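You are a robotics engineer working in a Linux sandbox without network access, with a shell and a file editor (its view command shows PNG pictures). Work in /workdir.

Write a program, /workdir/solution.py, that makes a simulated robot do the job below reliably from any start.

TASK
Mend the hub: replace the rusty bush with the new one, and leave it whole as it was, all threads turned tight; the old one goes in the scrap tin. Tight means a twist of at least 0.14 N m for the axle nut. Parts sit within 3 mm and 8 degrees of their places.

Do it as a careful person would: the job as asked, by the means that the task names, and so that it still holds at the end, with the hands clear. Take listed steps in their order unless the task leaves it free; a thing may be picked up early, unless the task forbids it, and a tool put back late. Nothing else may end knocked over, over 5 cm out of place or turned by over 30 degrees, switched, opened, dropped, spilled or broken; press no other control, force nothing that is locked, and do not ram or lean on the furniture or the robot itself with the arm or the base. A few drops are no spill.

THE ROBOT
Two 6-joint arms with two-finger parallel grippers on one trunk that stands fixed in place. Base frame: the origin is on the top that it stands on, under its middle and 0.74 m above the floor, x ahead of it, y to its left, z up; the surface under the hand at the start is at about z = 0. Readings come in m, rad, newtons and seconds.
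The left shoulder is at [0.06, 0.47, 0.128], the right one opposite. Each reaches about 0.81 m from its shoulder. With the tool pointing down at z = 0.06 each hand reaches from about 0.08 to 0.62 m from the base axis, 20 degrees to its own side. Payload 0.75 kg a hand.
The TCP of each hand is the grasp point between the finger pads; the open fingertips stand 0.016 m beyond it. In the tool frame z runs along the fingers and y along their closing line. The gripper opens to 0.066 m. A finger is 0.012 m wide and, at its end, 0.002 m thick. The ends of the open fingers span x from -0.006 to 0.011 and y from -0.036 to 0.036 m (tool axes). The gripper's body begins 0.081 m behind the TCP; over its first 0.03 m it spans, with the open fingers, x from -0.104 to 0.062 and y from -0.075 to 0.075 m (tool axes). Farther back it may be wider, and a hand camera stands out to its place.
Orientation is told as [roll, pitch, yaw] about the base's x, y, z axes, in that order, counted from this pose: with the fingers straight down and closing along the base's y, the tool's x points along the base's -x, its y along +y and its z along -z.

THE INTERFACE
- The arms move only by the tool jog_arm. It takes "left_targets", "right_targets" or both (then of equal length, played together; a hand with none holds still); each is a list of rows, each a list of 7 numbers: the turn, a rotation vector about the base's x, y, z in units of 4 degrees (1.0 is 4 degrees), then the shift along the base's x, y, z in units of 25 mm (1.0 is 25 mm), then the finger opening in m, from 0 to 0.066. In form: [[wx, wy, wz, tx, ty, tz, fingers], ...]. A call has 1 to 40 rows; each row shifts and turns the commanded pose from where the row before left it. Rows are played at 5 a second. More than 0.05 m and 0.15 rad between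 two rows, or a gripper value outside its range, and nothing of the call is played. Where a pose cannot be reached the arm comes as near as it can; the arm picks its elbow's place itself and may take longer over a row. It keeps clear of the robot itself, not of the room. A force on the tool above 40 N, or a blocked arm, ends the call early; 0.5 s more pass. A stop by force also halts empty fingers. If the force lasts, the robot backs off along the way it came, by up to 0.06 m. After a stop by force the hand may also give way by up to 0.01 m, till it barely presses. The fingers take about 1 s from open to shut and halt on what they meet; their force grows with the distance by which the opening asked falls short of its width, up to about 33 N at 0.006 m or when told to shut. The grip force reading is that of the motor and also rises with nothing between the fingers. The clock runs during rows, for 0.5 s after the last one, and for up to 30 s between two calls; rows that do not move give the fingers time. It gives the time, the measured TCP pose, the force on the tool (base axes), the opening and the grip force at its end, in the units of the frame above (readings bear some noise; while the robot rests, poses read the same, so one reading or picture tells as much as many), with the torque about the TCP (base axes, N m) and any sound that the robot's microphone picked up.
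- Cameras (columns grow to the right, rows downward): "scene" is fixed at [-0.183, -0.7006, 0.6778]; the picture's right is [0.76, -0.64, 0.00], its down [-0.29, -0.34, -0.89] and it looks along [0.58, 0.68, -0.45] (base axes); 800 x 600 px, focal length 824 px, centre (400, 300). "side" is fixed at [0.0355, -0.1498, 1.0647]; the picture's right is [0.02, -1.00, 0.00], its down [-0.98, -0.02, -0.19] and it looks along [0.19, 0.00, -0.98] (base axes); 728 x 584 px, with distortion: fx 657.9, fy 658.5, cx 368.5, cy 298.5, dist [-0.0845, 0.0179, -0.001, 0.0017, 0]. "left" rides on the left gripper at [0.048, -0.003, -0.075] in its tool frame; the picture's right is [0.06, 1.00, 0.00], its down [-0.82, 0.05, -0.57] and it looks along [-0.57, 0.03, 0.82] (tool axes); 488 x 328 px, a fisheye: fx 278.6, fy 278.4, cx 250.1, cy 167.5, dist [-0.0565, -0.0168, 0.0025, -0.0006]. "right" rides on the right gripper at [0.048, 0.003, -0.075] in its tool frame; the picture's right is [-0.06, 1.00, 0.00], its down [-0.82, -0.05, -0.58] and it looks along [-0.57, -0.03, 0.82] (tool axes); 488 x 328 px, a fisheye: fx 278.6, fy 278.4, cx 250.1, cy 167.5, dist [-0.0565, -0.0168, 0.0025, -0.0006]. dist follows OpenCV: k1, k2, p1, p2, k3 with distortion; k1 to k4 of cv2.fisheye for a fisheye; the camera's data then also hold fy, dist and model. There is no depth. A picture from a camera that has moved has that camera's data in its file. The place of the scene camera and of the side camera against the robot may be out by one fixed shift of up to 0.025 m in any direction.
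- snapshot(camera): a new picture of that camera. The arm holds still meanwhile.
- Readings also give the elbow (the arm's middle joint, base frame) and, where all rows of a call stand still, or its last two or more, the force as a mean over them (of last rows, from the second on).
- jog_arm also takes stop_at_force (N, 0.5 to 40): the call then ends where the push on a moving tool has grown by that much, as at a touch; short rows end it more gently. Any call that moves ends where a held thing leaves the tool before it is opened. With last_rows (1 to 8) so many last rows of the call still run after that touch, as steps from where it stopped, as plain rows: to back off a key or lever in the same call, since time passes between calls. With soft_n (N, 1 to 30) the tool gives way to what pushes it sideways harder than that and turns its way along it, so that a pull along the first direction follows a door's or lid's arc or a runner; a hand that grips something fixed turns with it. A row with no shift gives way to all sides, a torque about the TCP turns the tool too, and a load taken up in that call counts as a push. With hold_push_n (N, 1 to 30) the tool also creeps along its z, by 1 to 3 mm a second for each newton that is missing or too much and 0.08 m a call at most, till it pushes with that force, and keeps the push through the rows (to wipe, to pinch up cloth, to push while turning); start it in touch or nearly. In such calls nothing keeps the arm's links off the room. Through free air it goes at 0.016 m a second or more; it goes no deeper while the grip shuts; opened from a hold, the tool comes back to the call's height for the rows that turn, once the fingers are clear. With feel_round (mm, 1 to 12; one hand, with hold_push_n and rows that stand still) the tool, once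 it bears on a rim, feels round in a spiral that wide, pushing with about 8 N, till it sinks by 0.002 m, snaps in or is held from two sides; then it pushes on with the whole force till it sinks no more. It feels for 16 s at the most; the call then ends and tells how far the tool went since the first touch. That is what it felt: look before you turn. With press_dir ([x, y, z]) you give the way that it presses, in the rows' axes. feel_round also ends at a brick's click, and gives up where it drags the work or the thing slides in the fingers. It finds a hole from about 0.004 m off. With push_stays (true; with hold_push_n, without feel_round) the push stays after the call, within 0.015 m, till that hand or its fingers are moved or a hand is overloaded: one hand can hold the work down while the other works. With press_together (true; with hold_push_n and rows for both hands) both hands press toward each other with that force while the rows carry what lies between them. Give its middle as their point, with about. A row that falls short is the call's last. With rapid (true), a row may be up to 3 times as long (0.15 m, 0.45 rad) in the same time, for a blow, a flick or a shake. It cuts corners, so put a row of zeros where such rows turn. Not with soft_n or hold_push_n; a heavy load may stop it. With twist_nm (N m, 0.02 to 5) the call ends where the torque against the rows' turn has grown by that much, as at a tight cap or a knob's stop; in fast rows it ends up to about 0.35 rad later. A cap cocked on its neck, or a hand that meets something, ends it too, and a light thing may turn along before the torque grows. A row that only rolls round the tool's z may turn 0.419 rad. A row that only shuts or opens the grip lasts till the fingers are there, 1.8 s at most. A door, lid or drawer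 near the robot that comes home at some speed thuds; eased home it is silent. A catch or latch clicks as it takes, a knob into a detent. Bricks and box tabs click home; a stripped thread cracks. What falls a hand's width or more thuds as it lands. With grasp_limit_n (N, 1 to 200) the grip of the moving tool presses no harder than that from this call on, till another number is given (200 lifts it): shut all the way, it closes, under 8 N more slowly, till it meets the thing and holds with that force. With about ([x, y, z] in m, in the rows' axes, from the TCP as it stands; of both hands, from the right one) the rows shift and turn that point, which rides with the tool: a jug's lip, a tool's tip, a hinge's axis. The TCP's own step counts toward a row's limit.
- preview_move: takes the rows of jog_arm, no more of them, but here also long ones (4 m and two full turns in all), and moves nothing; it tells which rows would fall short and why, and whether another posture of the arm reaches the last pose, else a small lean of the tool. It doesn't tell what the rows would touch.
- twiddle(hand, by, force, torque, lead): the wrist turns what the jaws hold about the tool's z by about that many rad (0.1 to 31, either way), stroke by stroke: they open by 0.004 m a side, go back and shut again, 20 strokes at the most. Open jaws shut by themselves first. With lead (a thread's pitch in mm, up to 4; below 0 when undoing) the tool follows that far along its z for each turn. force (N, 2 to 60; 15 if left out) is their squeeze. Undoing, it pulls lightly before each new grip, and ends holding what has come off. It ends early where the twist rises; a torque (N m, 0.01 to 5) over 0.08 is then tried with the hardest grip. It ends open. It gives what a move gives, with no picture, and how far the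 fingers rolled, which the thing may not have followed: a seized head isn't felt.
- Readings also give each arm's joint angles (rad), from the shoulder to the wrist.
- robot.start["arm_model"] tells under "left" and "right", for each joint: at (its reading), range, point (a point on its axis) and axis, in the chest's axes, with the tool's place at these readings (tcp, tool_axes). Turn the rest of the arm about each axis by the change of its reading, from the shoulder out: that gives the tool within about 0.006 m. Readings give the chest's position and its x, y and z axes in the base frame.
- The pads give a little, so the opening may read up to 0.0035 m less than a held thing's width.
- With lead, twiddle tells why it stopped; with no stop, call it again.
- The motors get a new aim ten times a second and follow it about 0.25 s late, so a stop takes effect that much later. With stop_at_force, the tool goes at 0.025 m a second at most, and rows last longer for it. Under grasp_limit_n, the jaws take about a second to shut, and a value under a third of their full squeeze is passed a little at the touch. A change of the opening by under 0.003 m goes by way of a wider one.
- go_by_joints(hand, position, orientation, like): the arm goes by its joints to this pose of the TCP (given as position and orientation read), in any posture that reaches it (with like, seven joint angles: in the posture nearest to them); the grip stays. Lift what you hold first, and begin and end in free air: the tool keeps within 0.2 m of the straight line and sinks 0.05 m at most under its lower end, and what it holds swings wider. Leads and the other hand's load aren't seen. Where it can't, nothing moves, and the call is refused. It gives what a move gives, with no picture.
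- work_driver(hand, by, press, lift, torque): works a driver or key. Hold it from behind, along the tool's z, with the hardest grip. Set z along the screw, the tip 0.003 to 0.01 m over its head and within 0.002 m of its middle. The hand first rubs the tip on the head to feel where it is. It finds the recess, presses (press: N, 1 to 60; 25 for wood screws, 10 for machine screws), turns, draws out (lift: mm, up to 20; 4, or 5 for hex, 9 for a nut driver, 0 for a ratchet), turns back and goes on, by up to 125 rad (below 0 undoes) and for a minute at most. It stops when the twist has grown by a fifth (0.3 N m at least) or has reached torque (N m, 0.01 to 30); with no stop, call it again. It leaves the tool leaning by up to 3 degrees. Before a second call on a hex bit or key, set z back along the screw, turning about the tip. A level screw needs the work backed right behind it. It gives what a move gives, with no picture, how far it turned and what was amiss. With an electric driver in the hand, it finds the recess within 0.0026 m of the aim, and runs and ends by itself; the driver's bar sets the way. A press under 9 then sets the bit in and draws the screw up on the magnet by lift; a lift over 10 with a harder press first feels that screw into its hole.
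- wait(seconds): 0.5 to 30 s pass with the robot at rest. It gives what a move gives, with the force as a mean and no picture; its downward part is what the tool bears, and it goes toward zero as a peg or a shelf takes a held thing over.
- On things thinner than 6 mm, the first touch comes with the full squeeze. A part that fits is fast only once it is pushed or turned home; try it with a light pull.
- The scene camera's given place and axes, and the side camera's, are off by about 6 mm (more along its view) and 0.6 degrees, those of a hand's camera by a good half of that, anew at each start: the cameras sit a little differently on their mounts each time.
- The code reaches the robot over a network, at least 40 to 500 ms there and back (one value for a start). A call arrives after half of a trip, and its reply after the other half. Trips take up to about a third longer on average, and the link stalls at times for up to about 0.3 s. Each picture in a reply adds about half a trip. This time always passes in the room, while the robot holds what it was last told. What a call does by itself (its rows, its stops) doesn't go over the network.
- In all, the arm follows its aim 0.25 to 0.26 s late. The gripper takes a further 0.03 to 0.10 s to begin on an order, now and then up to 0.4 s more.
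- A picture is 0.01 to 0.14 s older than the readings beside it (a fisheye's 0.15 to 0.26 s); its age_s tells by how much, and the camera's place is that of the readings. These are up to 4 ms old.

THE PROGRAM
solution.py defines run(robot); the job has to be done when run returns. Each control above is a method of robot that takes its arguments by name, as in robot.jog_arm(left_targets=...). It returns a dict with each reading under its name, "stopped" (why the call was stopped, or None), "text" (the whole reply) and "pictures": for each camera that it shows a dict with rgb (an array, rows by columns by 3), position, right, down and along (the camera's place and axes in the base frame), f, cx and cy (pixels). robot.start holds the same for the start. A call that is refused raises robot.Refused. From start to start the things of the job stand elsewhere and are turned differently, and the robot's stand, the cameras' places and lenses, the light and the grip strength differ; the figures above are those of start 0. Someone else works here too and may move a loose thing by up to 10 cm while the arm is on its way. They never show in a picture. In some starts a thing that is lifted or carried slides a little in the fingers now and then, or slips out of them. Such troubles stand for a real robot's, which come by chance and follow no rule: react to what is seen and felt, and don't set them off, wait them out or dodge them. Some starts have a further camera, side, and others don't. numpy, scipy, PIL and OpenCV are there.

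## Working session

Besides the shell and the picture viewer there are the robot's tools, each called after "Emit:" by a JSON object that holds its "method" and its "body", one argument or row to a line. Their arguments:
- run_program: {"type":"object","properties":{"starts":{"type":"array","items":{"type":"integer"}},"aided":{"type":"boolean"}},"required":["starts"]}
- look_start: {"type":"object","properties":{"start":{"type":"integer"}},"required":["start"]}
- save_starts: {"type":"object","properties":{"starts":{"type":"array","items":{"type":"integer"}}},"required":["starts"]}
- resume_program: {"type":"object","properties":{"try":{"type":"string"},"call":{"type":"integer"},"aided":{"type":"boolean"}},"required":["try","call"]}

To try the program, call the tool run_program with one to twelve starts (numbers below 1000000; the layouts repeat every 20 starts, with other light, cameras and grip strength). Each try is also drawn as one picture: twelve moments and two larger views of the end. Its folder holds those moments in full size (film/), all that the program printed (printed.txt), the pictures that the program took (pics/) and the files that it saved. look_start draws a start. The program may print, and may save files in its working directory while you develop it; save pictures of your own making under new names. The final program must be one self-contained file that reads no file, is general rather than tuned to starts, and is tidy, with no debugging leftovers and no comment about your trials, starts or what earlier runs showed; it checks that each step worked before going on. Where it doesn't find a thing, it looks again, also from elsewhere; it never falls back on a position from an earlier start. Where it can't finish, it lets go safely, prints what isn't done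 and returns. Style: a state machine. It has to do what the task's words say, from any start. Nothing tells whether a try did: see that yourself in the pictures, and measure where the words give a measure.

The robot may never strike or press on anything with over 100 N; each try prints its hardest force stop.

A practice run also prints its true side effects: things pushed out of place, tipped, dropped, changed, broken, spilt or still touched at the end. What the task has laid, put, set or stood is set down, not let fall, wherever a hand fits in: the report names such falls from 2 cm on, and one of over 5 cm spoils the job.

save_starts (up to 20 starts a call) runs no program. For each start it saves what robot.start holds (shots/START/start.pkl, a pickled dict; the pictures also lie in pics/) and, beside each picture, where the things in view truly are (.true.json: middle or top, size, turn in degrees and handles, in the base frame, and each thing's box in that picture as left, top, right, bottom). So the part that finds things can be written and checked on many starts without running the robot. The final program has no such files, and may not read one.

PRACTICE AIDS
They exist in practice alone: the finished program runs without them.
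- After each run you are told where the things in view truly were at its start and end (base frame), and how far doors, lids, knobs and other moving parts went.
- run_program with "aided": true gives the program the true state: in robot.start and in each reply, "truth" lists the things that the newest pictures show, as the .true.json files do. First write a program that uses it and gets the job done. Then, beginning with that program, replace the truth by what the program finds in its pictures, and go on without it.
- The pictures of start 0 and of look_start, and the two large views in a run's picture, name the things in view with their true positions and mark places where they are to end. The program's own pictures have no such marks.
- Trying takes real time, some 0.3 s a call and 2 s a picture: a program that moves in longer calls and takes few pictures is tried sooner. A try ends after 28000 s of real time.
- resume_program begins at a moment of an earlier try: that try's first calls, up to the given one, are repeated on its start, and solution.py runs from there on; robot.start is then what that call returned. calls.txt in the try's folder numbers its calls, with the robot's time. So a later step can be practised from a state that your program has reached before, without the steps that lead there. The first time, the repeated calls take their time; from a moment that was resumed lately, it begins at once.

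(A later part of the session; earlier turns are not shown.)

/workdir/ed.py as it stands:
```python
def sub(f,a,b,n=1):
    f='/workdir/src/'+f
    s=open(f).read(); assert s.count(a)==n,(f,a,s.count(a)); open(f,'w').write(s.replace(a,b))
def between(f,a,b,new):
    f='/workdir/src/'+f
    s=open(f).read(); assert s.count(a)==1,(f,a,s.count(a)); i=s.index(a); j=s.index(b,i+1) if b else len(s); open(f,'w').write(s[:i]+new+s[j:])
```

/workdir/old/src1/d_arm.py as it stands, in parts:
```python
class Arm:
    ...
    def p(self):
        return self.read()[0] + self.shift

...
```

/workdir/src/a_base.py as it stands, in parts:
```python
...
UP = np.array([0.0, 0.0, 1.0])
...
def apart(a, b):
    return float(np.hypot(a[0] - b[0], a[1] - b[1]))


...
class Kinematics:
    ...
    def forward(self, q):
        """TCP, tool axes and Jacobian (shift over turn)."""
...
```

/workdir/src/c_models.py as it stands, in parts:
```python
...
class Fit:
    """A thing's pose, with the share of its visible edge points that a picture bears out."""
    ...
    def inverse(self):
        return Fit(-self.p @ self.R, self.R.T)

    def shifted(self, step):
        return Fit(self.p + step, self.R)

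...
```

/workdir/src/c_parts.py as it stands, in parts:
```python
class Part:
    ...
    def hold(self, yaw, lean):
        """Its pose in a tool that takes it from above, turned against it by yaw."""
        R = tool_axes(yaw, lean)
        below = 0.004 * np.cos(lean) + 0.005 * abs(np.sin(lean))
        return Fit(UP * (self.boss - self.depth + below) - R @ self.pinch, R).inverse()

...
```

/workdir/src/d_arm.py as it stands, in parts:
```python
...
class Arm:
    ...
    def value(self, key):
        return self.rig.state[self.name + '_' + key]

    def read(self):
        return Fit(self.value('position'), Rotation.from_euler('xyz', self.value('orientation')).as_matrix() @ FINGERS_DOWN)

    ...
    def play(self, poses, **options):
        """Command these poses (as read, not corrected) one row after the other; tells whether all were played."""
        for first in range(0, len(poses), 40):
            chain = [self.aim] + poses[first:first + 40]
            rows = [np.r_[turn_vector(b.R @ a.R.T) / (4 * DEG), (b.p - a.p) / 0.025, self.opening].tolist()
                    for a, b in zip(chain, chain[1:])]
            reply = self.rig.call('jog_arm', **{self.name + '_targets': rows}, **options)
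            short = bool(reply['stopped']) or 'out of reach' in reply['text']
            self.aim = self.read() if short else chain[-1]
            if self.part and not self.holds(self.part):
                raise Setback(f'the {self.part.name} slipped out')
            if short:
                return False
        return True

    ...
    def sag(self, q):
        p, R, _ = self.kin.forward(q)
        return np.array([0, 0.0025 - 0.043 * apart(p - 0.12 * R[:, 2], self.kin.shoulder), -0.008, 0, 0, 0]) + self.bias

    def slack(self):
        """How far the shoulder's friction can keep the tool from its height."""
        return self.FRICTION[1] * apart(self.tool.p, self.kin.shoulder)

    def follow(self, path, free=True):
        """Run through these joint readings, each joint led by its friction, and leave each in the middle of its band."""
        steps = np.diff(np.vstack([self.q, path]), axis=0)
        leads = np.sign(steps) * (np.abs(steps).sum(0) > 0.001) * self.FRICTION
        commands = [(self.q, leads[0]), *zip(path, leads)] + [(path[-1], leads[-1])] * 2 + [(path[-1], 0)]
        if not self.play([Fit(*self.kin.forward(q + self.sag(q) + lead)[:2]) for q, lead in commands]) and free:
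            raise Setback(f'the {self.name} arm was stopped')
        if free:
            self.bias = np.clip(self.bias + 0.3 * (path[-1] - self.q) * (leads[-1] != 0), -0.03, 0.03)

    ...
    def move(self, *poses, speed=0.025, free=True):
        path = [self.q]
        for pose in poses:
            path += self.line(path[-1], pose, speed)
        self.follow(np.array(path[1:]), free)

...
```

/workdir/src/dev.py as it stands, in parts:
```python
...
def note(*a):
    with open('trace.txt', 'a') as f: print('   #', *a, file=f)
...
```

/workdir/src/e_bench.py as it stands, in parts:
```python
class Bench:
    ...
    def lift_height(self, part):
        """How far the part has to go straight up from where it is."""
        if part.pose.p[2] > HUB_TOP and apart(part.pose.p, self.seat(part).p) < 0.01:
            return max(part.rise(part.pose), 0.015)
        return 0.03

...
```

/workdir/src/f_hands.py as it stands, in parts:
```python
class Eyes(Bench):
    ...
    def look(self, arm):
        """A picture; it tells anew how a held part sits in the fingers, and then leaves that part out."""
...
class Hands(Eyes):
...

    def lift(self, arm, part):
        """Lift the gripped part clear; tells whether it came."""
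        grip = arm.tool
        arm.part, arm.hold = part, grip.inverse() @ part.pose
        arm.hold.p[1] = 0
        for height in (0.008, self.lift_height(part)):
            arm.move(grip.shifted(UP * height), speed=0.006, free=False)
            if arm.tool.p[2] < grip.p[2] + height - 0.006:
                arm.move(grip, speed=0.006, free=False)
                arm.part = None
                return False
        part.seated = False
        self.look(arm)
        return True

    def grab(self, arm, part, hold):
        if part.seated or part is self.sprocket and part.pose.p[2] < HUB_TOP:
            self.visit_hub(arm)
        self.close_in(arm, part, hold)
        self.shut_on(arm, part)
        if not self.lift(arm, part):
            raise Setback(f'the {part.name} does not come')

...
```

```bash
cd /workdir; cat src/b_cam.py src/c_models.py; cat ed.py tl.py
```

```text
class View:
    """One picture of a fisheye hand camera. Pixel centres lie on whole numbers."""

    def __init__(self, picture):
        self.rgb = np.asarray(picture['rgb'])
        self.image = self.rgb.astype(np.float32)
        self.focal = np.array([picture['f'], picture.get('fy', picture['f'])])
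        self.middle = np.array([picture['cx'], picture['cy']]) - 0.5
        self.dist = np.asarray(picture['dist'], float)
        self.p = np.array(picture['position'], float)
        axes = np.array([picture['right'], picture['down'], picture['along']], float).T
        self.R = Rotation.from_matrix(axes).as_matrix()
        self.clear = self.lens_mask()

    def lens_mask(self):
        rows, columns = np.indices(self.rgb.shape[:2])
        mask = np.hypot(columns - self.middle[0], rows - self.middle[1]) < 0.88 * self.focal[0]
        mask[:3] = mask[-3:] = mask[:, :3] = mask[:, -3:] = False
        return mask

    @cached_property
    def grain(self):
        """The edges' directions as complex numbers with the angle doubled; faint edges give small ones."""
        image = cv2.GaussianBlur(self.image, (0, 0), 0.8)
        slope = (cv2.Sobel(image, -1, 1, 0) + 1j * cv2.Sobel(image, -1, 0, 1)) / 8
        return ((slope ** 2).mean(2) / ((np.abs(slope) ** 2).mean(2) + 9) * self.clear).astype(np.complex64)

    def bend(self, angle):
        a, k = angle * angle, self.dist
        return 1 + a * (k[0] + a * (k[1] + a * (k[2] + a * k[3])))

    def pixel(self, X):
        """Pixels of points given in the camera's axes."""
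        r = np.hypot(X[..., 0], X[..., 1]) + 1e-12
        angle = np.minimum(np.arctan2(r, X[..., 2]), 1.4)
        return X[..., :2] * (angle * self.bend(angle) / r)[..., None] * self.focal + self.middle

    def project(self, P):
        return self.pixel((P - self.p) @ self.R)

    def ray(self, uv):
        xy = (np.asarray(uv, float) - self.middle) / self.focal
        r = np.hypot(xy[..., 0], xy[..., 1]) + 1e-12
        angle = r
        for _ in range(12):
            angle = r / self.bend(angle)
        return np.concatenate([xy * (np.sin(angle) / r)[..., None], np.cos(angle)[..., None]], -1) @ self.R.T

    def on_level(self, uv, z):
        ray = self.ray(uv)
        return self.p + ray * ((z - self.p[2]) / ray[..., 2])[..., None]

    def sees(self, uv):
        rows, columns = self.clear.shape
        at = np.clip(np.round(uv), 0, [columns - 1, rows - 1]).astype(int)
        return self.clear[at[..., 1], at[..., 0]]

    def cover(self, P):
        """Leave out the pixels behind a thing with these points."""
        hull = cv2.convexHull(np.round(self.project(P)).astype(np.int32))
        mask = cv2.fillConvexPoly(np.zeros(self.clear.shape, np.uint8), hull, 1)
        self.clear &= cv2.dilate(mask, np.ones((7, 7), np.uint8)) == 0
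        self.__dict__.pop('grain', None)

    def colours(self, uv, image=None):
        flat = np.asarray(uv, np.float32).reshape(-1, 2)
        count = len(flat)
        flat = np.resize(flat, (-(-count // 512), 512, 2))
        out = cv2.remap(self.image if image is None else image, flat[..., 0], flat[..., 1],
                        cv2.INTER_CUBIC, borderMode=cv2.BORDER_REPLICATE)
        return out.reshape((-1,) + out.shape[2:])[:count].reshape(np.shape(uv)[:-1] + out.shape[2:])

    def normals(self, P, N, T):
        """Pixels of edge points and the edge's normals there, on the side of N."""
        uv = self.project(P)
        t = unit(self.project(P + T * 1e-4) - uv)
        n = np.stack([t[:, 1], -t[:, 0]], 1)
        return uv, n * np.where(((self.project(P + N * 1e-4) - uv) * n).sum(1) < 0, -1, 1)[:, None]

    def edges(self, uv, n, reach, sign=0):
        """Offset, strength and polarity of the best edge along each normal; the sign LINE asks for a bright line."""
        s = np.arange(-reach - 2.5, reach + 2.51, 0.5)
        t = np.stack([-n[:, 1], n[:, 0]], 1)
        across = uv[:, None] + n[:, None] * s[None, :, None]
        profile = sum(self.colours(across + t[:, None] * k) for k in (-0.7, 0, 0.7)) / 3
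        slope, s, sign = profile[:, 4:-2] - profile[:, 2:-4], s[3:-3], np.reshape(sign, (-1, 1))
        before, middle, after = profile[:, :-6].mean(2), profile[:, 3:-3].mean(2), profile[:, 6:].mean(2)
        line = np.where(middle > np.maximum(before, after), middle - (before + after) / 2, 0)
        g = np.where(sign == LINE, line, np.where(slope.mean(2) * sign >= 0, np.sqrt((slope ** 2).mean(2)), 0))
        peak = (g[:, 1:-1] >= g[:, :-2]) & (g[:, 1:-1] > g[:, 2:])
        best = np.argmax(np.where(peak, g[:, 1:-1] * np.exp(-0.5 * (s[1:-1] / reach) ** 2), 0), 1) + 1
        row = np.arange(len(uv))
        a, b, c = g[row, best - 1], g[row, best], g[row, best + 1]
        offset = s[best] + 0.5 * np.clip(0.5 * (a - c) / np.minimum(a - 2 * b + c, -1e-6), -1, 1)
        return offset, np.where(peak.any(1), b, 0), np.sign(slope[row, best].mean(1)) * (sign[:, 0] != LINE)


def finger_edges(gap):
    """Points, outward normals and tangents of the fingers' outlines, in tool axes."""
    P, N, T = [], [], []
    for side in (-1, 1):
        near, far, root, outer, back = (np.array([x, side * (gap / 2 / MM + y), z]) * MM for x, y, z in (
            (9.0, 0.05, 16.07), (-1.5, 0.05, 16.07), (-14.85, 2.98, -30), (9.0, -0.4, 16.07), (15.55, 12.17, -15)))
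        for a, b, normal, share in ((near, far, [0, -side, 0], np.linspace(0.25, 0.75, 8)),
                                    (far, root, [0, -side, 0], np.linspace(0.06, 0.95, 24)),
                                    (outer, back, [0, side, 0], np.linspace(0.08, 0.95, 20))):
            P.append(a + (b - a) * share[:, None])
            N.append(np.tile(normal, (len(share), 1)))
            T.append(np.tile(unit(b - a), (len(share), 1)))
    return np.concatenate(P), np.concatenate(N), np.concatenate(T)


def finger_mask(view, tool, gap):
    """The pixels that the fingers cover."""
    mask = np.zeros(view.clear.shape, np.uint8)
    for side in (-1, 1):
        corners = np.array([(-27, 5.6, -72), (-1.5, 0, 16), (9, 0, 16), (17, 15, -22), (27, 17, -27),
                            (29, 40, -30), (29, 60, -60), (10, 40, -72)]) * MM
        corners[:, 1] = side * (corners[:, 1] + gap / 2)
        rim = np.concatenate([np.linspace(a, b, 8) for a, b in zip(corners, np.roll(corners, -1, 0))])
        cv2.fillPoly(mask, [np.round(view.project(tool.place(rim))).astype(np.int32)], 1)
    return cv2.dilate(mask, np.ones((5, 5), np.uint8)) > 0


def fit_mount(view, mount, gap):
    """The camera's true place and axes in the tool frame, from the fingers' outlines."""
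    P, N, T = finger_edges(gap)
    x = np.zeros(6)

    def place(x):
        view.p, view.R = mount.p + x[:3] * MM, mount.R @ turn(x[3:] * MM)
        return view.project(P)

    for reach in (20, 12, 6, 3, 2):
        place(x)
        uv, n = view.normals(P, N, T)
        offset, strength, _ = view.edges(uv, n, reach, 1)
        seen, ok = uv + n * offset[:, None], strength > 6
        x = least_squares(lambda x: np.r_[((place(x) - seen) * n).sum(1)[ok] / 0.5, x / [3, 3, 5, 4, 4, 4]],
                          x, loss='cauchy', f_scale=max(1.0, reach / 3)).x
    share = np.mean(ok & (np.abs(((place(x) - seen) * n).sum(1)) < 0.6))
    return Fit(view.p, view.R, share)


BOARD = 0.012
HUB_TOP = 0.092
BUSH_TOP = 0.102
PLATE = 0.110
BOSS_TOP = 0.125
NUT_SEAT = 0.139
NUT_FREE = 0.1465
AXLE_TOP = 0.154
PIN_CIRCLE = 0.03625
TIN_TOP = 0.04
FINE = ((3, None), (2, None), (1.5, None))


def circle(radius, z, count, centre=(0, 0), first=0.0, side=1):
    """Points, normals and tangents of a level circle; side -1 makes it a hole."""
    a = first + np.arange(count) * 2 * np.pi / count
    N = np.stack([np.cos(a), np.sin(a), 0 * a], 1)
    return N * radius + [centre[0], centre[1], z], N * side, np.cross(UP, N)


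def polygon(corners, shares):
    step = np.roll(corners, -1, 0) - corners
    T = np.tile(unit(step), (len(shares), 1))
    return np.concatenate([corners + step * share for share in shares]), np.cross(T, UP), T


def hexagon(radius, z, centre=(0, 0), shares=(0.2, 0.4, 0.6, 0.8)):
    return polygon(circle(radius, z, 6, centre)[0], shares)


class Shape:
    """The edges of a thing in its own frame, each as (points, kind, name, polarity).

    The kind tells when an edge shows: 'flat' with the top face, 'top' where the wall below it faces away, 'foot' where
    the wall above it faces the camera, 'rim' in either case. Polarity 1 means brighter along the normal.
    Blocks are upright cylinders (x, y, radius, low, high) that hide edges.
    """

    def __init__(self, edges, blocks=()):
        self.P, self.N, self.T = (np.concatenate([edge[0][k] for edge in edges]) for k in range(3))
        self.kind, self.name, self.sign = (np.concatenate([[edge[k]] * len(edge[0][0]) for edge in edges])
                                           for k in (1, 2, 3))
        self.kinds = [self.kind == kind for kind in ('flat', 'top', 'foot', 'rim')]
        self.blocks = blocks

    def visible(self, eye):
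        sight = unit(eye - self.P)
        above, facing = sight[:, 2] > 0.25, (sight * self.N).sum(1) > 0.05
        ok = np.select(self.kinds, [above, above & ~facing, facing, above | facing], False)
        for x, y, radius, low, high in self.blocks:
            for z in np.linspace(low, high, 8):
                Q = self.P + sight * ((z - self.P[:, 2]) / sight[:, 2])[:, None]
                ok &= (z < self.P[:, 2] + 0.002) | (np.hypot(Q[:, 0] - x, Q[:, 1] - y) > radius)
        return ok


def seat_of(k):
    return PIN_CIRCLE * toward((k + 0.5) * np.pi / 2)


def sprocket_shape():
    """The sprocket about the middle of its plate's top, without what the axle and its parts may hide."""
    corners = [radius * toward(2.46 * DEG + k * 2 * np.pi / 34 + width / 2 / radius) for k in range(34)
               for radius, width in ((0.06414, -0.0055), (0.069, -0.0039), (0.069, 0.0039), (0.06414, 0.0055))]
    edges = [(polygon(np.array(corners), (0.5,)), 'top', 'teeth', 0),
             (circle(0.0205, 0.015, 36), 'top', 'boss', 0), (circle(0.0205, 0, 36), 'foot', 'boss', 0)]
    for k in range(4):
        edges.append((circle(0.007, 0, 12, 0.04914 * toward(k * np.pi / 2), side=-1), 'top', 'holes', 0))
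        edges.append((hexagon(0.00658, 0.0017, seat_of(k), (0.35, 0.65)), 'flat', 'bolts', 0))
    return Shape(edges, [(0, 0, 0.0204, 0.001, 0.015), (0, 0, 0.012, 0.015, AXLE_TOP - PLATE)])


def spinning_sprocket_shape():
    """Those of its edges that do not depend on how it is spun."""
    P, N, T = circle(0.0665, 0, 60)
    return Shape([((P, T, N), 'flat', 'flanks', 0), (circle(0.069, 0, 60), 'top', 'tips', 0),
                  (circle(0.06414, 0, 60), 'top', 'roots', 0), (circle(0.0205, 0.015, 24), 'rim', 'boss', 0)])


SPROCKET, SPINNING_SPROCKET = sprocket_shape(), spinning_sprocket_shape()


def hub_shape(rusty=None, empty=None):
    """The bare hub about the middle of its bushes' tops."""
    edges = [(circle(0.05455, -0.01, 90), 'rim', 'rim', -1), (circle(0.0628, -0.0292, 90), 'foot', 'flange', -1),
             (circle(0.0158, 0.001, 30), 'foot', 'collar', -1), (circle(0.0043, 0.0515, 14), 'flat', 'axle', 0)]
    blocks = [(0, 0, 0.006, 0.002, 0.049), (0, 0, 0.0156, -0.009, 0.001)]
    for k in range(4):
        centre = seat_of(k)[:2]
        if k == empty:
            edges.append((circle(0.0134, -0.0103, 36, centre, side=-1), 'foot', 'socket', -1))
            continue
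        edges.append((circle(0.013, -0.0103, 28, centre), 'foot', 'feet', 1))
        if k == rusty:
            edges.append((circle(0.013, 0, 28, centre), 'top', 'rust', 1))
        else:
            edges.append((circle(0.0114, 0, 28, centre), 'flat', 'rings', 1))
            edges.append((circle(0.006, 0, 20, centre), 'flat', 'rings', LINE))
        blocks.append((*centre, 0.0128, -0.009, 0))
    return Shape(edges, blocks)


def barrel_shape(radius, height):
    """A part on its side: its ends, and the streaks that light draws along its wall."""
    streaks = [circle(radius, -depth, 24) for depth in np.linspace(0.2, 0.8, 4) * height]
    return Shape([((P, N, np.tile(UP, (len(P), 1))), 'foot', 'wall', 0) for P, N, _ in streaks]
                 + [(circle(radius, -height, 36), 'foot', 'foot', 0), (circle(radius, 0, 36), 'rim', 'rim', 0)])


class Fit:
    """A thing's pose, with the share of its visible edge points that a picture bears out."""

    def __init__(self, p, R, share=0.0):
        self.p, self.R, self.share = np.array(p, float), R, share

    @property
    def yaw(self):
        return heading(self.R[:, 0])

    @property
    def tilt(self):
        return float(np.arccos(np.clip(self.R[2, 2], -1, 1)))

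    @property
    def lies(self):
        return self.tilt > 45 * DEG

    def place(self, points):
        return points @ self.R.T + self.p

    def __matmul__(self, other):
        return Fit(self.place(other.p), self.R @ other.R)

    def inverse(self):
        return Fit(-self.p @ self.R, self.R.T)

    def shifted(self, step):
        return Fit(self.p + step, self.R)

    def spun(self, angle):
        return Fit(self.p, about_z(angle) @ self.R)


def outline(view, shape, fit, use):
    return view.normals(fit.place(shape.P[use]), shape.N[use] @ fit.R.T, shape.T[use] @ fit.R.T)


def fit_shape(view, shape, guess, stages, shift=0.01, tilt=0.05, spin=0.1, level=None, anchor=None):
    """Pull a shape onto the picture's edges. Stages are (reach in px, edge names or None for all).

    shift, level (height), tilt and spin say how far the pose is expected to lie from anchor (or guess).
    """
    anchor = anchor or guess
    spread = np.array([shift, shift, level or shift, tilt, tilt, spin, 0.15])
    x = np.r_[guess.p - anchor.p, turn_vector(guess.R @ anchor.R.T), 0] / spread

    def pose(x):
        return Fit(anchor.p + x[:3] * spread[:3], turn(x[3:6] * spread[3:6]) @ anchor.R)

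    for reach, names in stages:
        fit = pose(x)
        use = shape.visible((view.p - fit.p) @ fit.R) & view.sees(view.project(fit.place(shape.P)))
        if names:
            use &= np.isin(shape.name, names)
        if use.sum() < 8:
            return fit
        uv, n = outline(view, shape, fit, use)
        offset, strength, polarity = view.edges(uv, n, reach, shape.sign[use])
        seen, ok = uv + n * offset[:, None], strength > 2.5
        weight = ok * np.sqrt(np.minimum(strength / 10, 1))

        def miss(x):
            return ((view.project(pose(x).place(shape.P[use])) - seen) * n).sum(1) + x[6] * spread[6] * polarity

        scale = max(0.4, reach / 4)
        for _ in range(5):
            r = miss(x)
            J = np.stack([(miss(x + step) - r) / 1e-3 for step in np.eye(7) * 1e-3], 1)
            w = weight ** 2 / (1 + (r / scale) ** 2) / (2 * scale) ** 2
            x = x - np.linalg.solve(J.T @ (J * w[:, None]) + np.eye(7), J.T @ (w * r) + x)
    fit = pose(x)
    fit.share = np.sum(ok & (np.abs(miss(x)) < 0.7)) / max(use.sum(), len(use) / 5)
    return fit


def slide(view, shape, guess, reach, step=1):
    """The guess, shifted at its height by up to reach px to where the edges' directions suit it best, and that score."""
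    use = shape.visible((view.p - guess.p) @ guess.R)
    if not use.any():
        return Fit(guess.p, guess.R)
    uv, n = outline(view, shape, guess, use)
    shifts = np.arange(-reach, reach + 1, step)
    rows, columns = view.clear.shape
    u = np.clip(np.round(uv[:, 0]).astype(int)[:, None, None] + shifts[None, None], 0, columns - 1)
    v = np.clip(np.round(uv[:, 1]).astype(int)[:, None, None] + shifts[None, :, None], 0, rows - 1)
    suits = (((n[:, 0] - 1j * n[:, 1]) ** 2)[:, None, None] * view.grain[v, u]).real
    scores = np.array([suits[shape.name[use] == name].mean(0) for name in np.unique(shape.name[use])])
    score = (scores.mean(0) + scores.min(0)) / 2
    row, column = np.unravel_index(score.argmax(), score.shape)
    p = view.on_level(view.project(guess.p) + shifts[[column, row]], guess.p[2])
    return Fit(p, guess.R, score.max())


def agreement(view, shape, places, axes, blur):
    """How well the edges' directions, spread by blur px, suit the shape at each of many like poses."""
    use = shape.visible((view.p - places[0]) @ axes[0])
    P, T = (points[use] @ axes.transpose(0, 2, 1) for points in (shape.P, shape.T))
    uv = view.project(P + places[:, None])
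    t = unit(view.project(P + places[:, None] + T * 1e-4) - uv)
    grain = view.colours(uv, cv2.GaussianBlur(view.grain[..., None].view(np.float32), (0, 0), blur))
    suits = ((t[..., 1] + 1j * t[..., 0]) ** 2 * (grain[..., 0] + 1j * grain[..., 1])).real
    return sum(suits[:, shape.name[use] == name].mean(1) for name in np.unique(shape.name[use])) / 4


def best(fits):
    return max(fits, key=lambda fit: fit.share)


def grid(centre, half, step, heights=(0.0,)):
    axis = np.arange(-half, half + step / 2, step)
    return np.stack(np.meshgrid(axis, axis, heights), -1).reshape(-1, 3) + centre


def toothed(view, places, axes, blur):
    """How much busier the picture is on the ring of teeth than just inside it, for a sprocket at each of many poses."""
    busy = cv2.GaussianBlur(np.abs(view.grain), (0, 0), blur)
    teeth, plate = (view.colours(view.project(circle(radius, 0, 50)[0] @ axes.transpose(0, 2, 1) + places[:, None]), busy)
                    for radius in (0.0665, 0.059))
    return (teeth - plate).mean(1)


def find_sprocket(view, guess, radius, tilt, spin):
    """The best fit of the sprocket within radius of the guess, and tilted and spun from it by up to these angles."""
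    sight = guess.p - view.p
    across = np.array([view.R[:, 0], unit(np.cross(sight, view.R[:, 0])), unit(sight)])
    pixels = view.focal[0] / np.linalg.norm(sight)
    random, x = np.random.default_rng(0), np.zeros((1, 6))
    for blur, scale in ((0.002, 1), (0.0015, 0.3), (0.00125, 0.15), (0.001, 0.08)):
        steps = random.uniform(-scale, scale, (1500, 6)) * [radius, radius, 0.015, tilt, tilt, 0]
        x = np.vstack([x, random.choice(x, len(steps)) + steps])
        places, axes = guess.p + x[:, :3] @ across, guess.R @ Rotation.from_rotvec(x[:, 3:]).as_matrix()
        score = toothed(view, places, axes, blur * pixels)
        if scale < 1:
            score += agreement(view, SPINNING_SPROCKET, places, axes, blur * pixels)
        order = np.argsort(-score)[:30]
        x = x[order]
    spins = np.array([about_z(angle) for angle in np.arange(-spin, spin, 1.5 * DEG)])
    rough = [guess]
    for k in order[::10]:
        score = agreement(view, SPROCKET, np.tile(places[k], (len(spins), 1)), axes[k] @ spins, 2)
        rough.append(Fit(places[k], axes[k] @ spins[score.argmax()]))
    plain = ('holes', 'bolts', 'boss')
    fit = best(fit_shape(view, SPROCKET, fit, ((5, plain), (3, plain), (2, plain)), tilt=0.06) for fit in rough)
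    quarters = (0, np.pi / 2) if spin >= np.pi / 4 else (0,)
    return best(fit_shape(view, SPROCKET, Fit(fit.p, fit.R @ about_z(angle)), FINE) for angle in quarters)
def sub(f,a,b,n=1):
    f='/workdir/src/'+f
    s=open(f).read(); assert s.count(a)==n,(f,a,s.count(a)); open(f,'w').write(s.replace(a,b))
def between(f,a,b,new):
    f='/workdir/src/'+f
    s=open(f).read(); assert s.count(a)==1,(f,a,s.count(a)); i=s.index(a); j=s.index(b,i+1) if b else len(s); open(f,'w').write(s[:i]+new+s[j:])
import pickle, numpy as np, cv2, sys, glob, os, time
np.set_printoptions(precision=4, suppress=True, linewidth=200)
src=''.join(open('/workdir/src/'+f).read() for f in sorted(os.listdir('/workdir/src')) if f.endswith('.py') and f!='dev.py')
exec(compile(src,'solution','exec'),globals())
from mont import mont
def note(*a): print('   #',*a)
def change(a, b): return f'{np.round((a.p - b.p) * 1000, 1)} {np.round(turn_vector(a.R @ b.R.T) / DEG, 1)}'
def rundir(run):
    return sorted(glob.glob(f'/workdir/runs/{run}' if 'start' in run else f'/workdir/runs/{run}*'))[0] if not run.startswith('/') else run
def load(run,n):
    f=f'{rundir(run)}/snap{n:03d}'
    d=pickle.load(open(f+'.pkl','rb'))
    v=View.__new__(View); v.__dict__.update(d['view'])
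    if not hasattr(v,'rgb'):
        v.rgb=cv2.imread(f+'.png')[...,::-1].copy(); v.clear=np.unpackbits(v.clear).reshape(v.rgb.shape[:2])>0
    v.image=v.rgb.astype(np.float32); v.meta=d
    v.truth={t['name']:t for t in d['state'].get('truth',[])}
    return v
def moves(run):
    out=[]
    with open(rundir(run)+'/moves.pkl','rb') as f:
        while True:
            try: out.append(pickle.load(f))
            except EOFError: return out
def canvas(v,k=4):
    return cv2.resize(v.rgb[...,::-1],None,fx=k,fy=k,interpolation=cv2.INTER_CUBIC)
def dots(im,v,P,col=(0,255,0),k=4,r=1):
    for u in v.project(np.asarray(P)):
        cv2.circle(im,(int(round(((u[0]+.5)*k-.5)*16)),int(round(((u[1]+.5)*k-.5)*16))),int(r*16),col,-1,cv2.LINE_AA,4)
def draw(im,v,shape,f,col=(0,255,0),k=4,r=1):
    use=shape.visible((v.p-f.p)@f.R)
    dots(im,v,shape.P[use]@f.R.T+f.p,col,k,r)
def crop(im,v,p,half,k=4):
    u=((v.project(np.asarray(p))+.5)*k).astype(int); h=half*k
    pad=cv2.copyMakeBorder(im,h,h,h,h,cv2.BORDER_CONSTANT); u=np.clip(u,0,[im.shape[1],im.shape[0]])
    return pad[u[1]:u[1]+2*h,u[0]:u[0]+2*h].copy()
def label(im,t):
    cv2.putText(im,str(t),(3,14),0,.45,(0,0,0),3); cv2.putText(im,str(t),(3,14),0,.45,(255,255,255),1); return im
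def loadjob(run, call=None):
    dev=open('/workdir/src/dev.py').read(); exec(dev[dev.index('def _unpack'):dev.index('def checkpoint')],globals()); globals().update(_c=[0],_n=[0])
    d=pickle.load(open(sorted(glob.glob(f'{rundir(run)}/ck{"" if call is None else "%04d"%call}*.pkl'))[-1],'rb'))
    class P: start=d['start']
    job=Job(P()); _unpack(job,d); return job
```

```bash
cd /workdir; cp -r src old/src5; cat > e.py <<'EOF'
from ed import *
# 1
sub('d_arm.py', "self.aim = self.read() if short else chain[-1]", "self.aim = self.command(self.q) if short else chain[-1]")
sub('d_arm.py', '''    def slack(self):
        """How far the shoulder's friction can keep the tool from its height."""
        return self.FRICTION[1] * apart(self.tool.p, self.kin.shoulder)
''', '''    def command(self, q, lead=0):
        """The commanded pose under which the joints come to these readings."""
        return Fit(*self.kin.forward(q + self.sag(q) + lead)[:2])

    def slack(self):
        """How far the joints' friction can keep the tool from its height."""
        return max(self.FRICTION[1] * apart(self.tool.p, self.kin.shoulder), 0.005)
''')
sub('d_arm.py', "if not self.play([Fit(*self.kin.forward(q + self.sag(q) + lead)[:2]) for q, lead in commands]) and free:", "if not self.play([self.command(q, lead) for q, lead in commands]) and free:")
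# 3
between('f_hands.py', '    def lift(self, arm, part):', '    def grab(', '''    def lift(self, arm, part):
        """Lift the gripped part clear; tells whether it came."""
        grip = arm.tool
        arm.part, arm.hold = part, grip.inverse() @ part.pose
        arm.hold.p[1] = 0
        for height, lag in ((0.01, 0.008), (self.lift_height(part), 0.012)):
            arm.move(grip.shifted(UP * height), speed=0.006, free=False)
            note('lift', round((grip.p[2] + height - arm.tool.p[2]) * 1000, 1), arm.value('contact_force'))
            if arm.tool.p[2] < grip.p[2] + height - lag or part is self.nut and arm.value('contact_force')[2] < -10:
                arm.move(grip, speed=0.006, free=False)
                arm.part = None
                return False
        part.seated = False
        self.look(arm)
        return True

''')
EOF
python3 e.py; grep -n "lift\|# nut" runs/029_start10/trace.txt | head -40; grep -n "=====" runs/029_start10/trace.txt; ls runs | tail -12
```

```text
42:   # nut 0.83 [ 0.  -0.  -0.1] 34
47:   # nut 0.98 [-0.1 -0.   0.2] 33
53:   # nut 0.88 [-0.1  0.1  0.1] 33
65:   # nut 0.81 [-0.  -0.   1.6] 40
77:   # nut 0.86 [-0.  -0.   2.6] 40
89:   # nut 0.84 [-0.   0.   3.8] 40
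101:   # nut 0.76 [-0.1 -0.   4.3] 40
110:   # nut 0.79 [-0.  -0.   5.6] 40
122:   # nut 0.84 [-0.1  0.   6.6] 40
134:   # nut 0.81 [-0.   0.   7.9] 40
143:   # nut 0.69 [-0.1 -0.1  8.1] 40
541:   # nut seated 0.78 [ 0.1 -0.  -0.8] [ -0.   -0.  -60.6]
546:   # nut 0.83 [-0.  -0.1  6.7] 35
551:   # nut 0.83 [-0.1  0.   6.9] 33
557:   # nut 0.79 [-0.4  0.1  8.3] 32
569:   # nut 0.88 [-0.3  0.1  6.9] 25
581:   # nut 0.86 [-0.3  0.   6.3] 26
593:   # nut 0.93 [-0.3  0.1  5.2] 26
605:   # nut 0.93 [-0.3  0.1  3.9] 27
616:   # nut 0.91 [-0.3  0.1  3. ] 26
628:   # nut 0.86 [-0.3  0.   2.3] 26
640:   # nut 0.84 [-0.3  0.1  1. ] 26
653:   # nut 0.88 [-0.1  0.3 -0.3] 8
669:   # nut 1.0 [-0.  -0.  -0.8] 5
2:   # ===== survey at call 0
17:   # ===== find_loose_things at call 11
35:   # ===== take_off_nut at call 23
171:   # ===== take_off_spacer at call 122
208:   # ===== take_off_sprocket at call 151
228:   # ===== take_off_sprocket at call 166
268:   # ===== find_rusty_bush at call 198
274:   # ===== scrap_rusty_bush at call 201
324:   # ===== fit_new_bush at call 238
370:   # ===== fit_sprocket at call 270
431:   # ===== fit_spacer at call 320
484:   # ===== fit_nut at call 359
542:   # ===== run_nut_down at call 399
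648:   # ===== tighten_nut at call 476
670:   # ===== withdraw at call 491
023_start13
024_start13
025_start13
026_start13
027_start13
028_start13
029_start10
029_start14
029_start7
029_start8
030_start13
031_start13
```

```bash
cd /workdir; sed -n 108,228p runs/029_start10/trace.txt | cut -c1-170; for s in 7 8 14; do echo $s; grep "# nut" runs/029_start$s/trace.txt | head -16 | awk '{printf "%s | ", $0}' | sed 's/   # nut//g'; echo; done
```

```text
76 snap18 l
   # hub 0.94 136 [ 0.2  0.  -0.1] [ 0.1 -0.1 -0.1]
   # nut 0.79 [-0.  -0.   5.6] 40
77 188 l [376.2   2.3 160.2] [  1.9   2.6 160.1] F [-4  7 -6] Tz 0.02 gap 36.2    
78 190 l [376.6   2.  166.6] [  2.2   3.  160.2] F [ 5 -8  4] Tz 0.02 gap 36.2    
79 192 l [375.6   2.8 159.4] [  1.7   2.3 159.9] F [-5  6 -4] Tz 0.05 gap 36.2    
80 194 l [376.8   1.6 164.9] [  2.3   3.1 160.3] F [  8 -12   4] Tz 0.07 gap 36.2    
   # grip [ 0.1 -0.9  1.3] [-0.3 -0.2  0.1]
81 195 l [377.2   2.5 164.8] [  2.3   3.  160.4] F [  8 -12   5] Tz 0.0 gap 18.2    
82 199 l [375.6   1.6 165.6] [-1.6  3.5 99. ] F [-5  7  0] Tz -0.02 gap 18.1    
83 201 l [375.7   2.1 162.7] [-1.4  3.3 99.6] F [-1  3 -3] Tz 0.0 gap 36.0    
84 205 l [376.    2.3 163.5] [  2.    3.  156.7] F [ 4 -7  1] Tz -0.02 gap 36.0    
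85 snap19 l
   # hub 0.92 138 [-0.2 -0.2 -0.1] [-0.   0.1 -0.1]
   # nut 0.84 [-0.1  0.   6.6] 40
86 208 l [376.5   2.  167.3] [  2.3   3.2 159.7] F [  8 -10   5] Tz 0.04 gap 36.0    
87 210 l [376.3   2.7 160.4] [  2.    2.7 159.9] F [-1  0 -4] Tz 0.02 gap 36.0    
88 212 l [375.7   3.4 170.1] [  2.2   3.  159.9] F [-10  13  -6] Tz -0.01 gap 36.0    
89 214 l [376.5   2.1 164.8] [  2.2   2.9 159.8] F [ 4 -8  3] Tz -0.01 gap 36.0    
   # grip [-0.1 -0.4  0.3] [-0.1 -0.   0. ]
90 216 l [377.1   2.7 164.7] [  2.2   2.8 160. ] F [-2  4  0] Tz 0.01 gap 18.0    
91 220 l [376.    1.9 165.5] [-1.5  3.3 99.4] F [ 3 -6  2] Tz -0.01 gap 18.1    
92 221 l [376.    2.  165.6] [-1.5  3.3 99.7] F [ 2 -1 -1] Tz 0.0 gap 36.0    
93 225 l [376.2   2.1 166.5] [  2.    3.1 156.7] F [-3  3 -2] Tz 0.0 gap 36.0    
94 snap20 l
   # hub 0.94 138 [0.2 0.2 0.4] [ 0.  -0.1 -0.1]
   # nut 0.81 [-0.   0.   7.9] 40
95 228 l [376.9   2.6 166.9] [  2.    2.9 159.8] F [-1  2 -1] Tz 0.05 gap 36.0    
   # grip [0.2 0.  1. ] [ 0.  -0.1 -0.1]
96 230 l [377.    2.6 167. ] [  2.    2.9 159.8] F [-4  5  1] Tz 0.06 gap 18.0    
97 234 l [375.4   2.4 171.2] [-1.6  3.5 99.7] F [-9 15 -5] Tz -0.01 gap 18.0    
98 236 l [376.2   1.5 163.4] [-1.5  3.3 99.9] F [  6 -11   3] Tz -0.01 gap 36.2    
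99 238 l [376.3   1.7 164.7] [ -1.   -3.6 -39.8] F [  8 -12   5] Tz 0.01 gap 36.2    
100 snap21 l
   # hub 0.99 136 [-1.8  1.5  0.2] [-0.1 -0.2  0.5]
   # nut 0.69 [-0.1 -0.1  8.1] 40
101 242 l [377.1   3.4 163.8] [  1.1  -2.3 -79.9] F [ 2 -3  1] Tz 0.02 gap 36.2    
102 245 l [377.7   2.6 170.5] [  1.4  -3.  -79.9] F [ 2 -1  1] Tz 0.04 gap 36.2    
103 247 l [377.3   2.4 160.6] [  1.1  -2.5 -79.9] F [ 2 -3 -2] Tz 0.01 gap 36.2    
104 249 l [377.1   2.1 168. ] [  1.3  -2.9 -80.2] F [-3  3 -2] Tz 0.03 gap 36.2    
   # grip [ 0.3 -0.3  1.9] [-0.1 -0.1 -0.1]
105 250 l [377.2   2.3 168. ] [  1.3  -2.9 -80.1] F [ 2 -3  2] Tz 0.0 gap 18.0    
106 253 l [377.    1.7 176.2] [  1.1  -3.1 -80.2] F [-9 12 -7] Tz 0.02 gap 18.0    
107 255 l [377.7   1.5 182.5] [  1.1  -2.9 -80.2] F [  7 -10   4] Tz 0.0 gap 18.0    
108 snap22 l
   # in hand axle nut 0.79 [ 0.1 -0.4 -0.8] [-0.1  0.7 -0.1]
109 264 l [315.7 245.   48.6] [  2.   -2.8 -40.2] F [-1  1 -2] Tz -0.04 gap 18.0    
110 snap23 l
   # in hand axle nut 0.9 [-0.3  0.2  0.4] [ 0.5  0.2 -0.1]
111 268 l [316.4 244.5  45.9] [  1.5  -3.5 -39.8] F [-1  1 -1] Tz -0.06 gap 18.0    
112 270 l [316.2 244.9  43.3] [  1.4  -3.4 -39.8] F [-2 -1 -2] Tz -0.06 gap 18.0    
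113 272 l [317.4 244.6  41.4] [  1.8  -3.6 -39.7] F [ 1 -2  0] Tz -0.03 gap 18.0    
114 274 l [316.7 244.9  38.5] [  1.7  -3.7 -39.7] F [-1  1 -3] Tz -0.03 gap 18.0    
115 276 l [317.  244.7  35.9] [  1.7  -3.6 -39.8] F [ 2 -2  0] Tz 0.01 gap 18.0    
116 278 l [317.4 244.2  35.7] [  1.7  -3.8 -39.8] F [ 2 -1  5] Tz -0.01 gap 18.0    
117 280 l [317.9 243.9  35.5] [  1.7  -4.  -39.8] F [-4  4  8] Tz 0.02 gap 18.0    
118 282 l [318.2 243.6  35. ] [  1.7  -4.3 -39.8] F [-2  2 12] Tz -0.02 gap 18.0    
119 284 l [319.  242.8  36. ] [  1.7  -4.4 -39.8] F [-1  1 -2] Tz -0.03 gap 18.0    
   # lowered [ 2.5 -2.2  8.7] [-0.7 -0.8  0.2]
120 286 l [319.1 242.8  36. ] [  1.7  -4.4 -39.8] F [0 1 0] Tz -0.02 gap 35.2    
121 288 l [319.9 242.4  53.4] [  1.7  -4.7 -39.7] F [-1  1 -2] Tz 0.0 gap 35.2    
122 snap24 l
   # recognise axle nut 0.98 [ 0.1 -0.3 -0.7] [-0.1 -0.1 -0.2]
   # ===== take_off_spacer at call 122
123 293 l [259.5 293.6 249.4] [  0.1  -0.4 -41.5] F [1 0 1] Tz 0.0 gap 35.2    
124 snap25 l
   # spot spacer [0.2752 0.3048 0.006 ]
125 300 l [361.3  25.3 195.7] [ -0.1 -10.7 -55.6] F [-3  5 -1] Tz 0.03 gap 35.2    
126 snap26 l
   # hub 0.89 148 [-0.6  0.2  0.3] [ 0.1 -0.2 -0.3]
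127 302 l [361.6  25.  195.3] [ -0.5 -10.5 -55.3] F [-1  2  0] Tz 0.01 gap 42.1    
128 306 l [378.    0.4 160.4] [ -0.1  -9.8 -57.2] F [-5  5 -4] Tz 0.0 gap 42.1    
129 snap27 l
   # hub 0.92 141 [ 0.9  0.2 -0.8] [-0.2 -0.   0. ]
130 309 l [377.7   0.4 139.7] [ -0.1  -9.5 -57.1] F [  7 -10   1] Tz -0.03 gap 42.1    
131 311 l [377.4   0.9 143.4] [ -0.1  -9.6 -57.1] F [ 2  0 -2] Tz 0.0 gap 42.1    
132 313 l [377.6   1.2 145.2] [ -0.1  -9.5 -57. ] F [ 4 -7  1] Tz -0.01 gap 42.1    
133 315 l [377.5   1.3 145.3] [ -0.1  -9.6 -57. ] F [ 3 -3  0] Tz 0.01 gap 20.7    
134 317 l [377.2   1.3 152.7] [ -0.1  -9.6 -57.1] F [ 2 -2 -1] Tz -0.02 gap 20.7    
135 320 l [376.2   2.6 186.3] [ -0.2  -9.8 -57.1] F [-4  5 -2] Tz 0.04 gap 20.7    
136 snap28 l
   # in hand spacer 0.98 [-0.2  0.3  0.9] [ 0.6  0.5 -0. ]
137 328 l [275.7 305.1  47.7] [  0.  -10.2 -40.1] F [ 1 -1 -2] Tz 0.09 gap 20.7    
138 snap29 l
   # in hand spacer 0.96 [-0.3  0.2  0.3] [0.3 0.3 0. ]
139 331 l [276.4 303.6  45.7] [ -0.1 -10.6 -40. ] F [-1 -1 -3] Tz -0.02 gap 20.7    
140 333 l [276.8 303.8  44.2] [ -0.2 -10.8 -39.7] F [ 1  0 -3] Tz 0.04 gap 20.7    
141 335 l [275.9 303.9  41.1] [ -0.3 -10.5 -39.9] F [ 5 -5 -2] Tz -0.05 gap 20.7    
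142 337 l [277.4 303.9  41.2] [ -0.  -10.9 -40. ] F [ 3 -1 -1] Tz -0.04 gap 20.7    
143 339 l [276.6 304.   38.7] [ -0.2 -10.8 -39.8] F [ 1 -1 -4] Tz -0.04 gap 20.7    
144 341 l [276.2 303.9  36.8] [ -0.2 -10.9 -39.9] F [ 1 -1 -1] Tz -0.06 gap 20.7    
145 344 l [276.4 303.6  35.6] [ -0.3 -11.  -39.9] F [0 0 1] Tz -0.06 gap 20.7    
146 346 l [277.5 302.7  35.4] [  0.1 -11.3 -39.9] F [-3  2  5] Tz -0.02 gap 20.7    
147 348 l [278.1 302.1  35. ] [  0.  -11.6 -39.9] F [-4  3  9] Tz 0.03 gap 20.7    
148 350 l [279.2 301.9  37. ] [  0.1 -12.  -39.9] F [-1  0 -1] Tz -0.01 gap 20.7    
   # lowered [ 3.1 -2.1 11.8] [-0.7 -1.1  0.1]
149 351 l [278.5 302.2  36.9] [  0.  -11.8 -39.8] F [-2  2  0] Tz -0.09 gap 37.7    
150 354 l [278.6 302.4  61. ] [  0.2 -12.2 -39.6] F [0 0 0] Tz -0.04 gap 37.7    
151 snap30 l
   # recognise spacer 1.0 [-0.4 -0.2 -2.3] [ 0.1  0.1 -0. ]
   # ===== take_off_sprocket at call 151
152 360 l [280.9 399.4 248.9] [ 0.1  0.  -0. ] F [ 2  0 -3] Tz -0.01 gap 37.7    
153 364 r [ 257.6 -295.9  249.8] [ 0.2  0.5 42.2] F [ 0  1 -2] Tz -0.02 gap 66.1    
154 snap31 r
   # spot sprocket [ 0.3202 -0.3012  0.006 ]
155 370 r [361.7 -30.7 198.8] [ -0.2 -10.4  55.8] F [-4 -4  1] Tz -0.04 gap 66.1    
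156 snap32 r
   # hub 0.94 170 [ 0.1 -0.1 -0.1] [0.1 0.  0.1]
157 372 r [361.5 -30.  198.1] [ -0.1 -10.3  55.7] F [-10 -13  -6] Tz -0.01 gap 61.9    
158 376 r [377.2  -0.2 148.1] [  0.  -19.9  52.8] F [4 6 3] Tz -0.03 gap 61.9    
159 snap33 r
   # hub 0.93 120 [-0.9  0.7 -1.1] [0.2 0.2 0.1]
160 379 r [376.4   1.3 131.6] [  0.  -19.9  53. ] F [-2 -2 -2] Tz 0.05 gap 61.9    
161 381 r [376.2   1.2 131.7] [  0.  -19.9  52.9] F [2 3 1] Tz 0.03 gap 41.6    
162 383 r [376.    0.7 135.3] [  0.  -19.6  52.9] F [ 0  1 -2] Tz 0.04 gap 41.6    
163 388 r [375.1   1.3 202.6] [  0.1 -19.1  53. ] F [ 0  3 -1] Tz -0.01 gap 41.6    
164 392 r [376.7   2.  131.5] [ -0.  -19.9  53. ] F [ 6 10  4] Tz 0.0 gap 41.6    
   # take_off_sprocket: the sprocket does not come
165 393 r [376.5   1.9 131.1] [  0.  -19.9  52.9] F [6 9 2] Tz -0.04 gap 57.5    
166 396 r [376.2   2.4 152.2] [ -0.1 -19.4  53.1] F [ 2  4 -1] Tz 0.01 gap 57.5    
   # ===== take_off_sprocket at call 166
7

8
 0.95 [-0.   0.1 -0.6] 57 |  0.71 [-0.1  0.   0.2] -1 |  0.72 [ 0.3 -0.1  0.2] 56 |  0.81 [ 0.3 -0.   0.7] 30 |  0.9 [0.4 0.  2.1] 30 |  0.9 [0.1 0.  3.1] 29 |  0.95 [ 0.2 -0.   4.1] 29 |  0.98 [0.2 0.  5.2] 29 |  0.95 [0.2 0.  6.2] 29 |  0.88 [0.3 0.  7.3] 28 |  0.78 [-0.3  0.3  6.9] 31 | 
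14
 0.84 [ 0.1 -0.  -0.4] 20 |  0.93 [-0.   0.1  0.2] 20 |  0.93 [0.1 0.  0.2] 20 |  0.88 [0.2 0.1 1.5] 35 |  0.88 [0.1 0.  2.4] 34 |  0.81 [0.1 0.  3.3] 35 |  0.88 [0.2 0.  4.6] 35 |  0.95 [0.  0.1 5.4] 36 |  0.9 [0.  0.1 6.7] 35 |  0.83 [-0.1  0.2  6.4] 33 |  seated 0.89 [ 0.1 -0.   0.6] [  0.    0.  -47.1] |  0.95 [-0.1  0.1  6.4] 34 |  0.86 [ 0.1 -0.1  6.6] 35 |  0.9 [0.  0.1 7.7] 34 |  0.81 [-0.3  0.1  7. ] 34 | 
```

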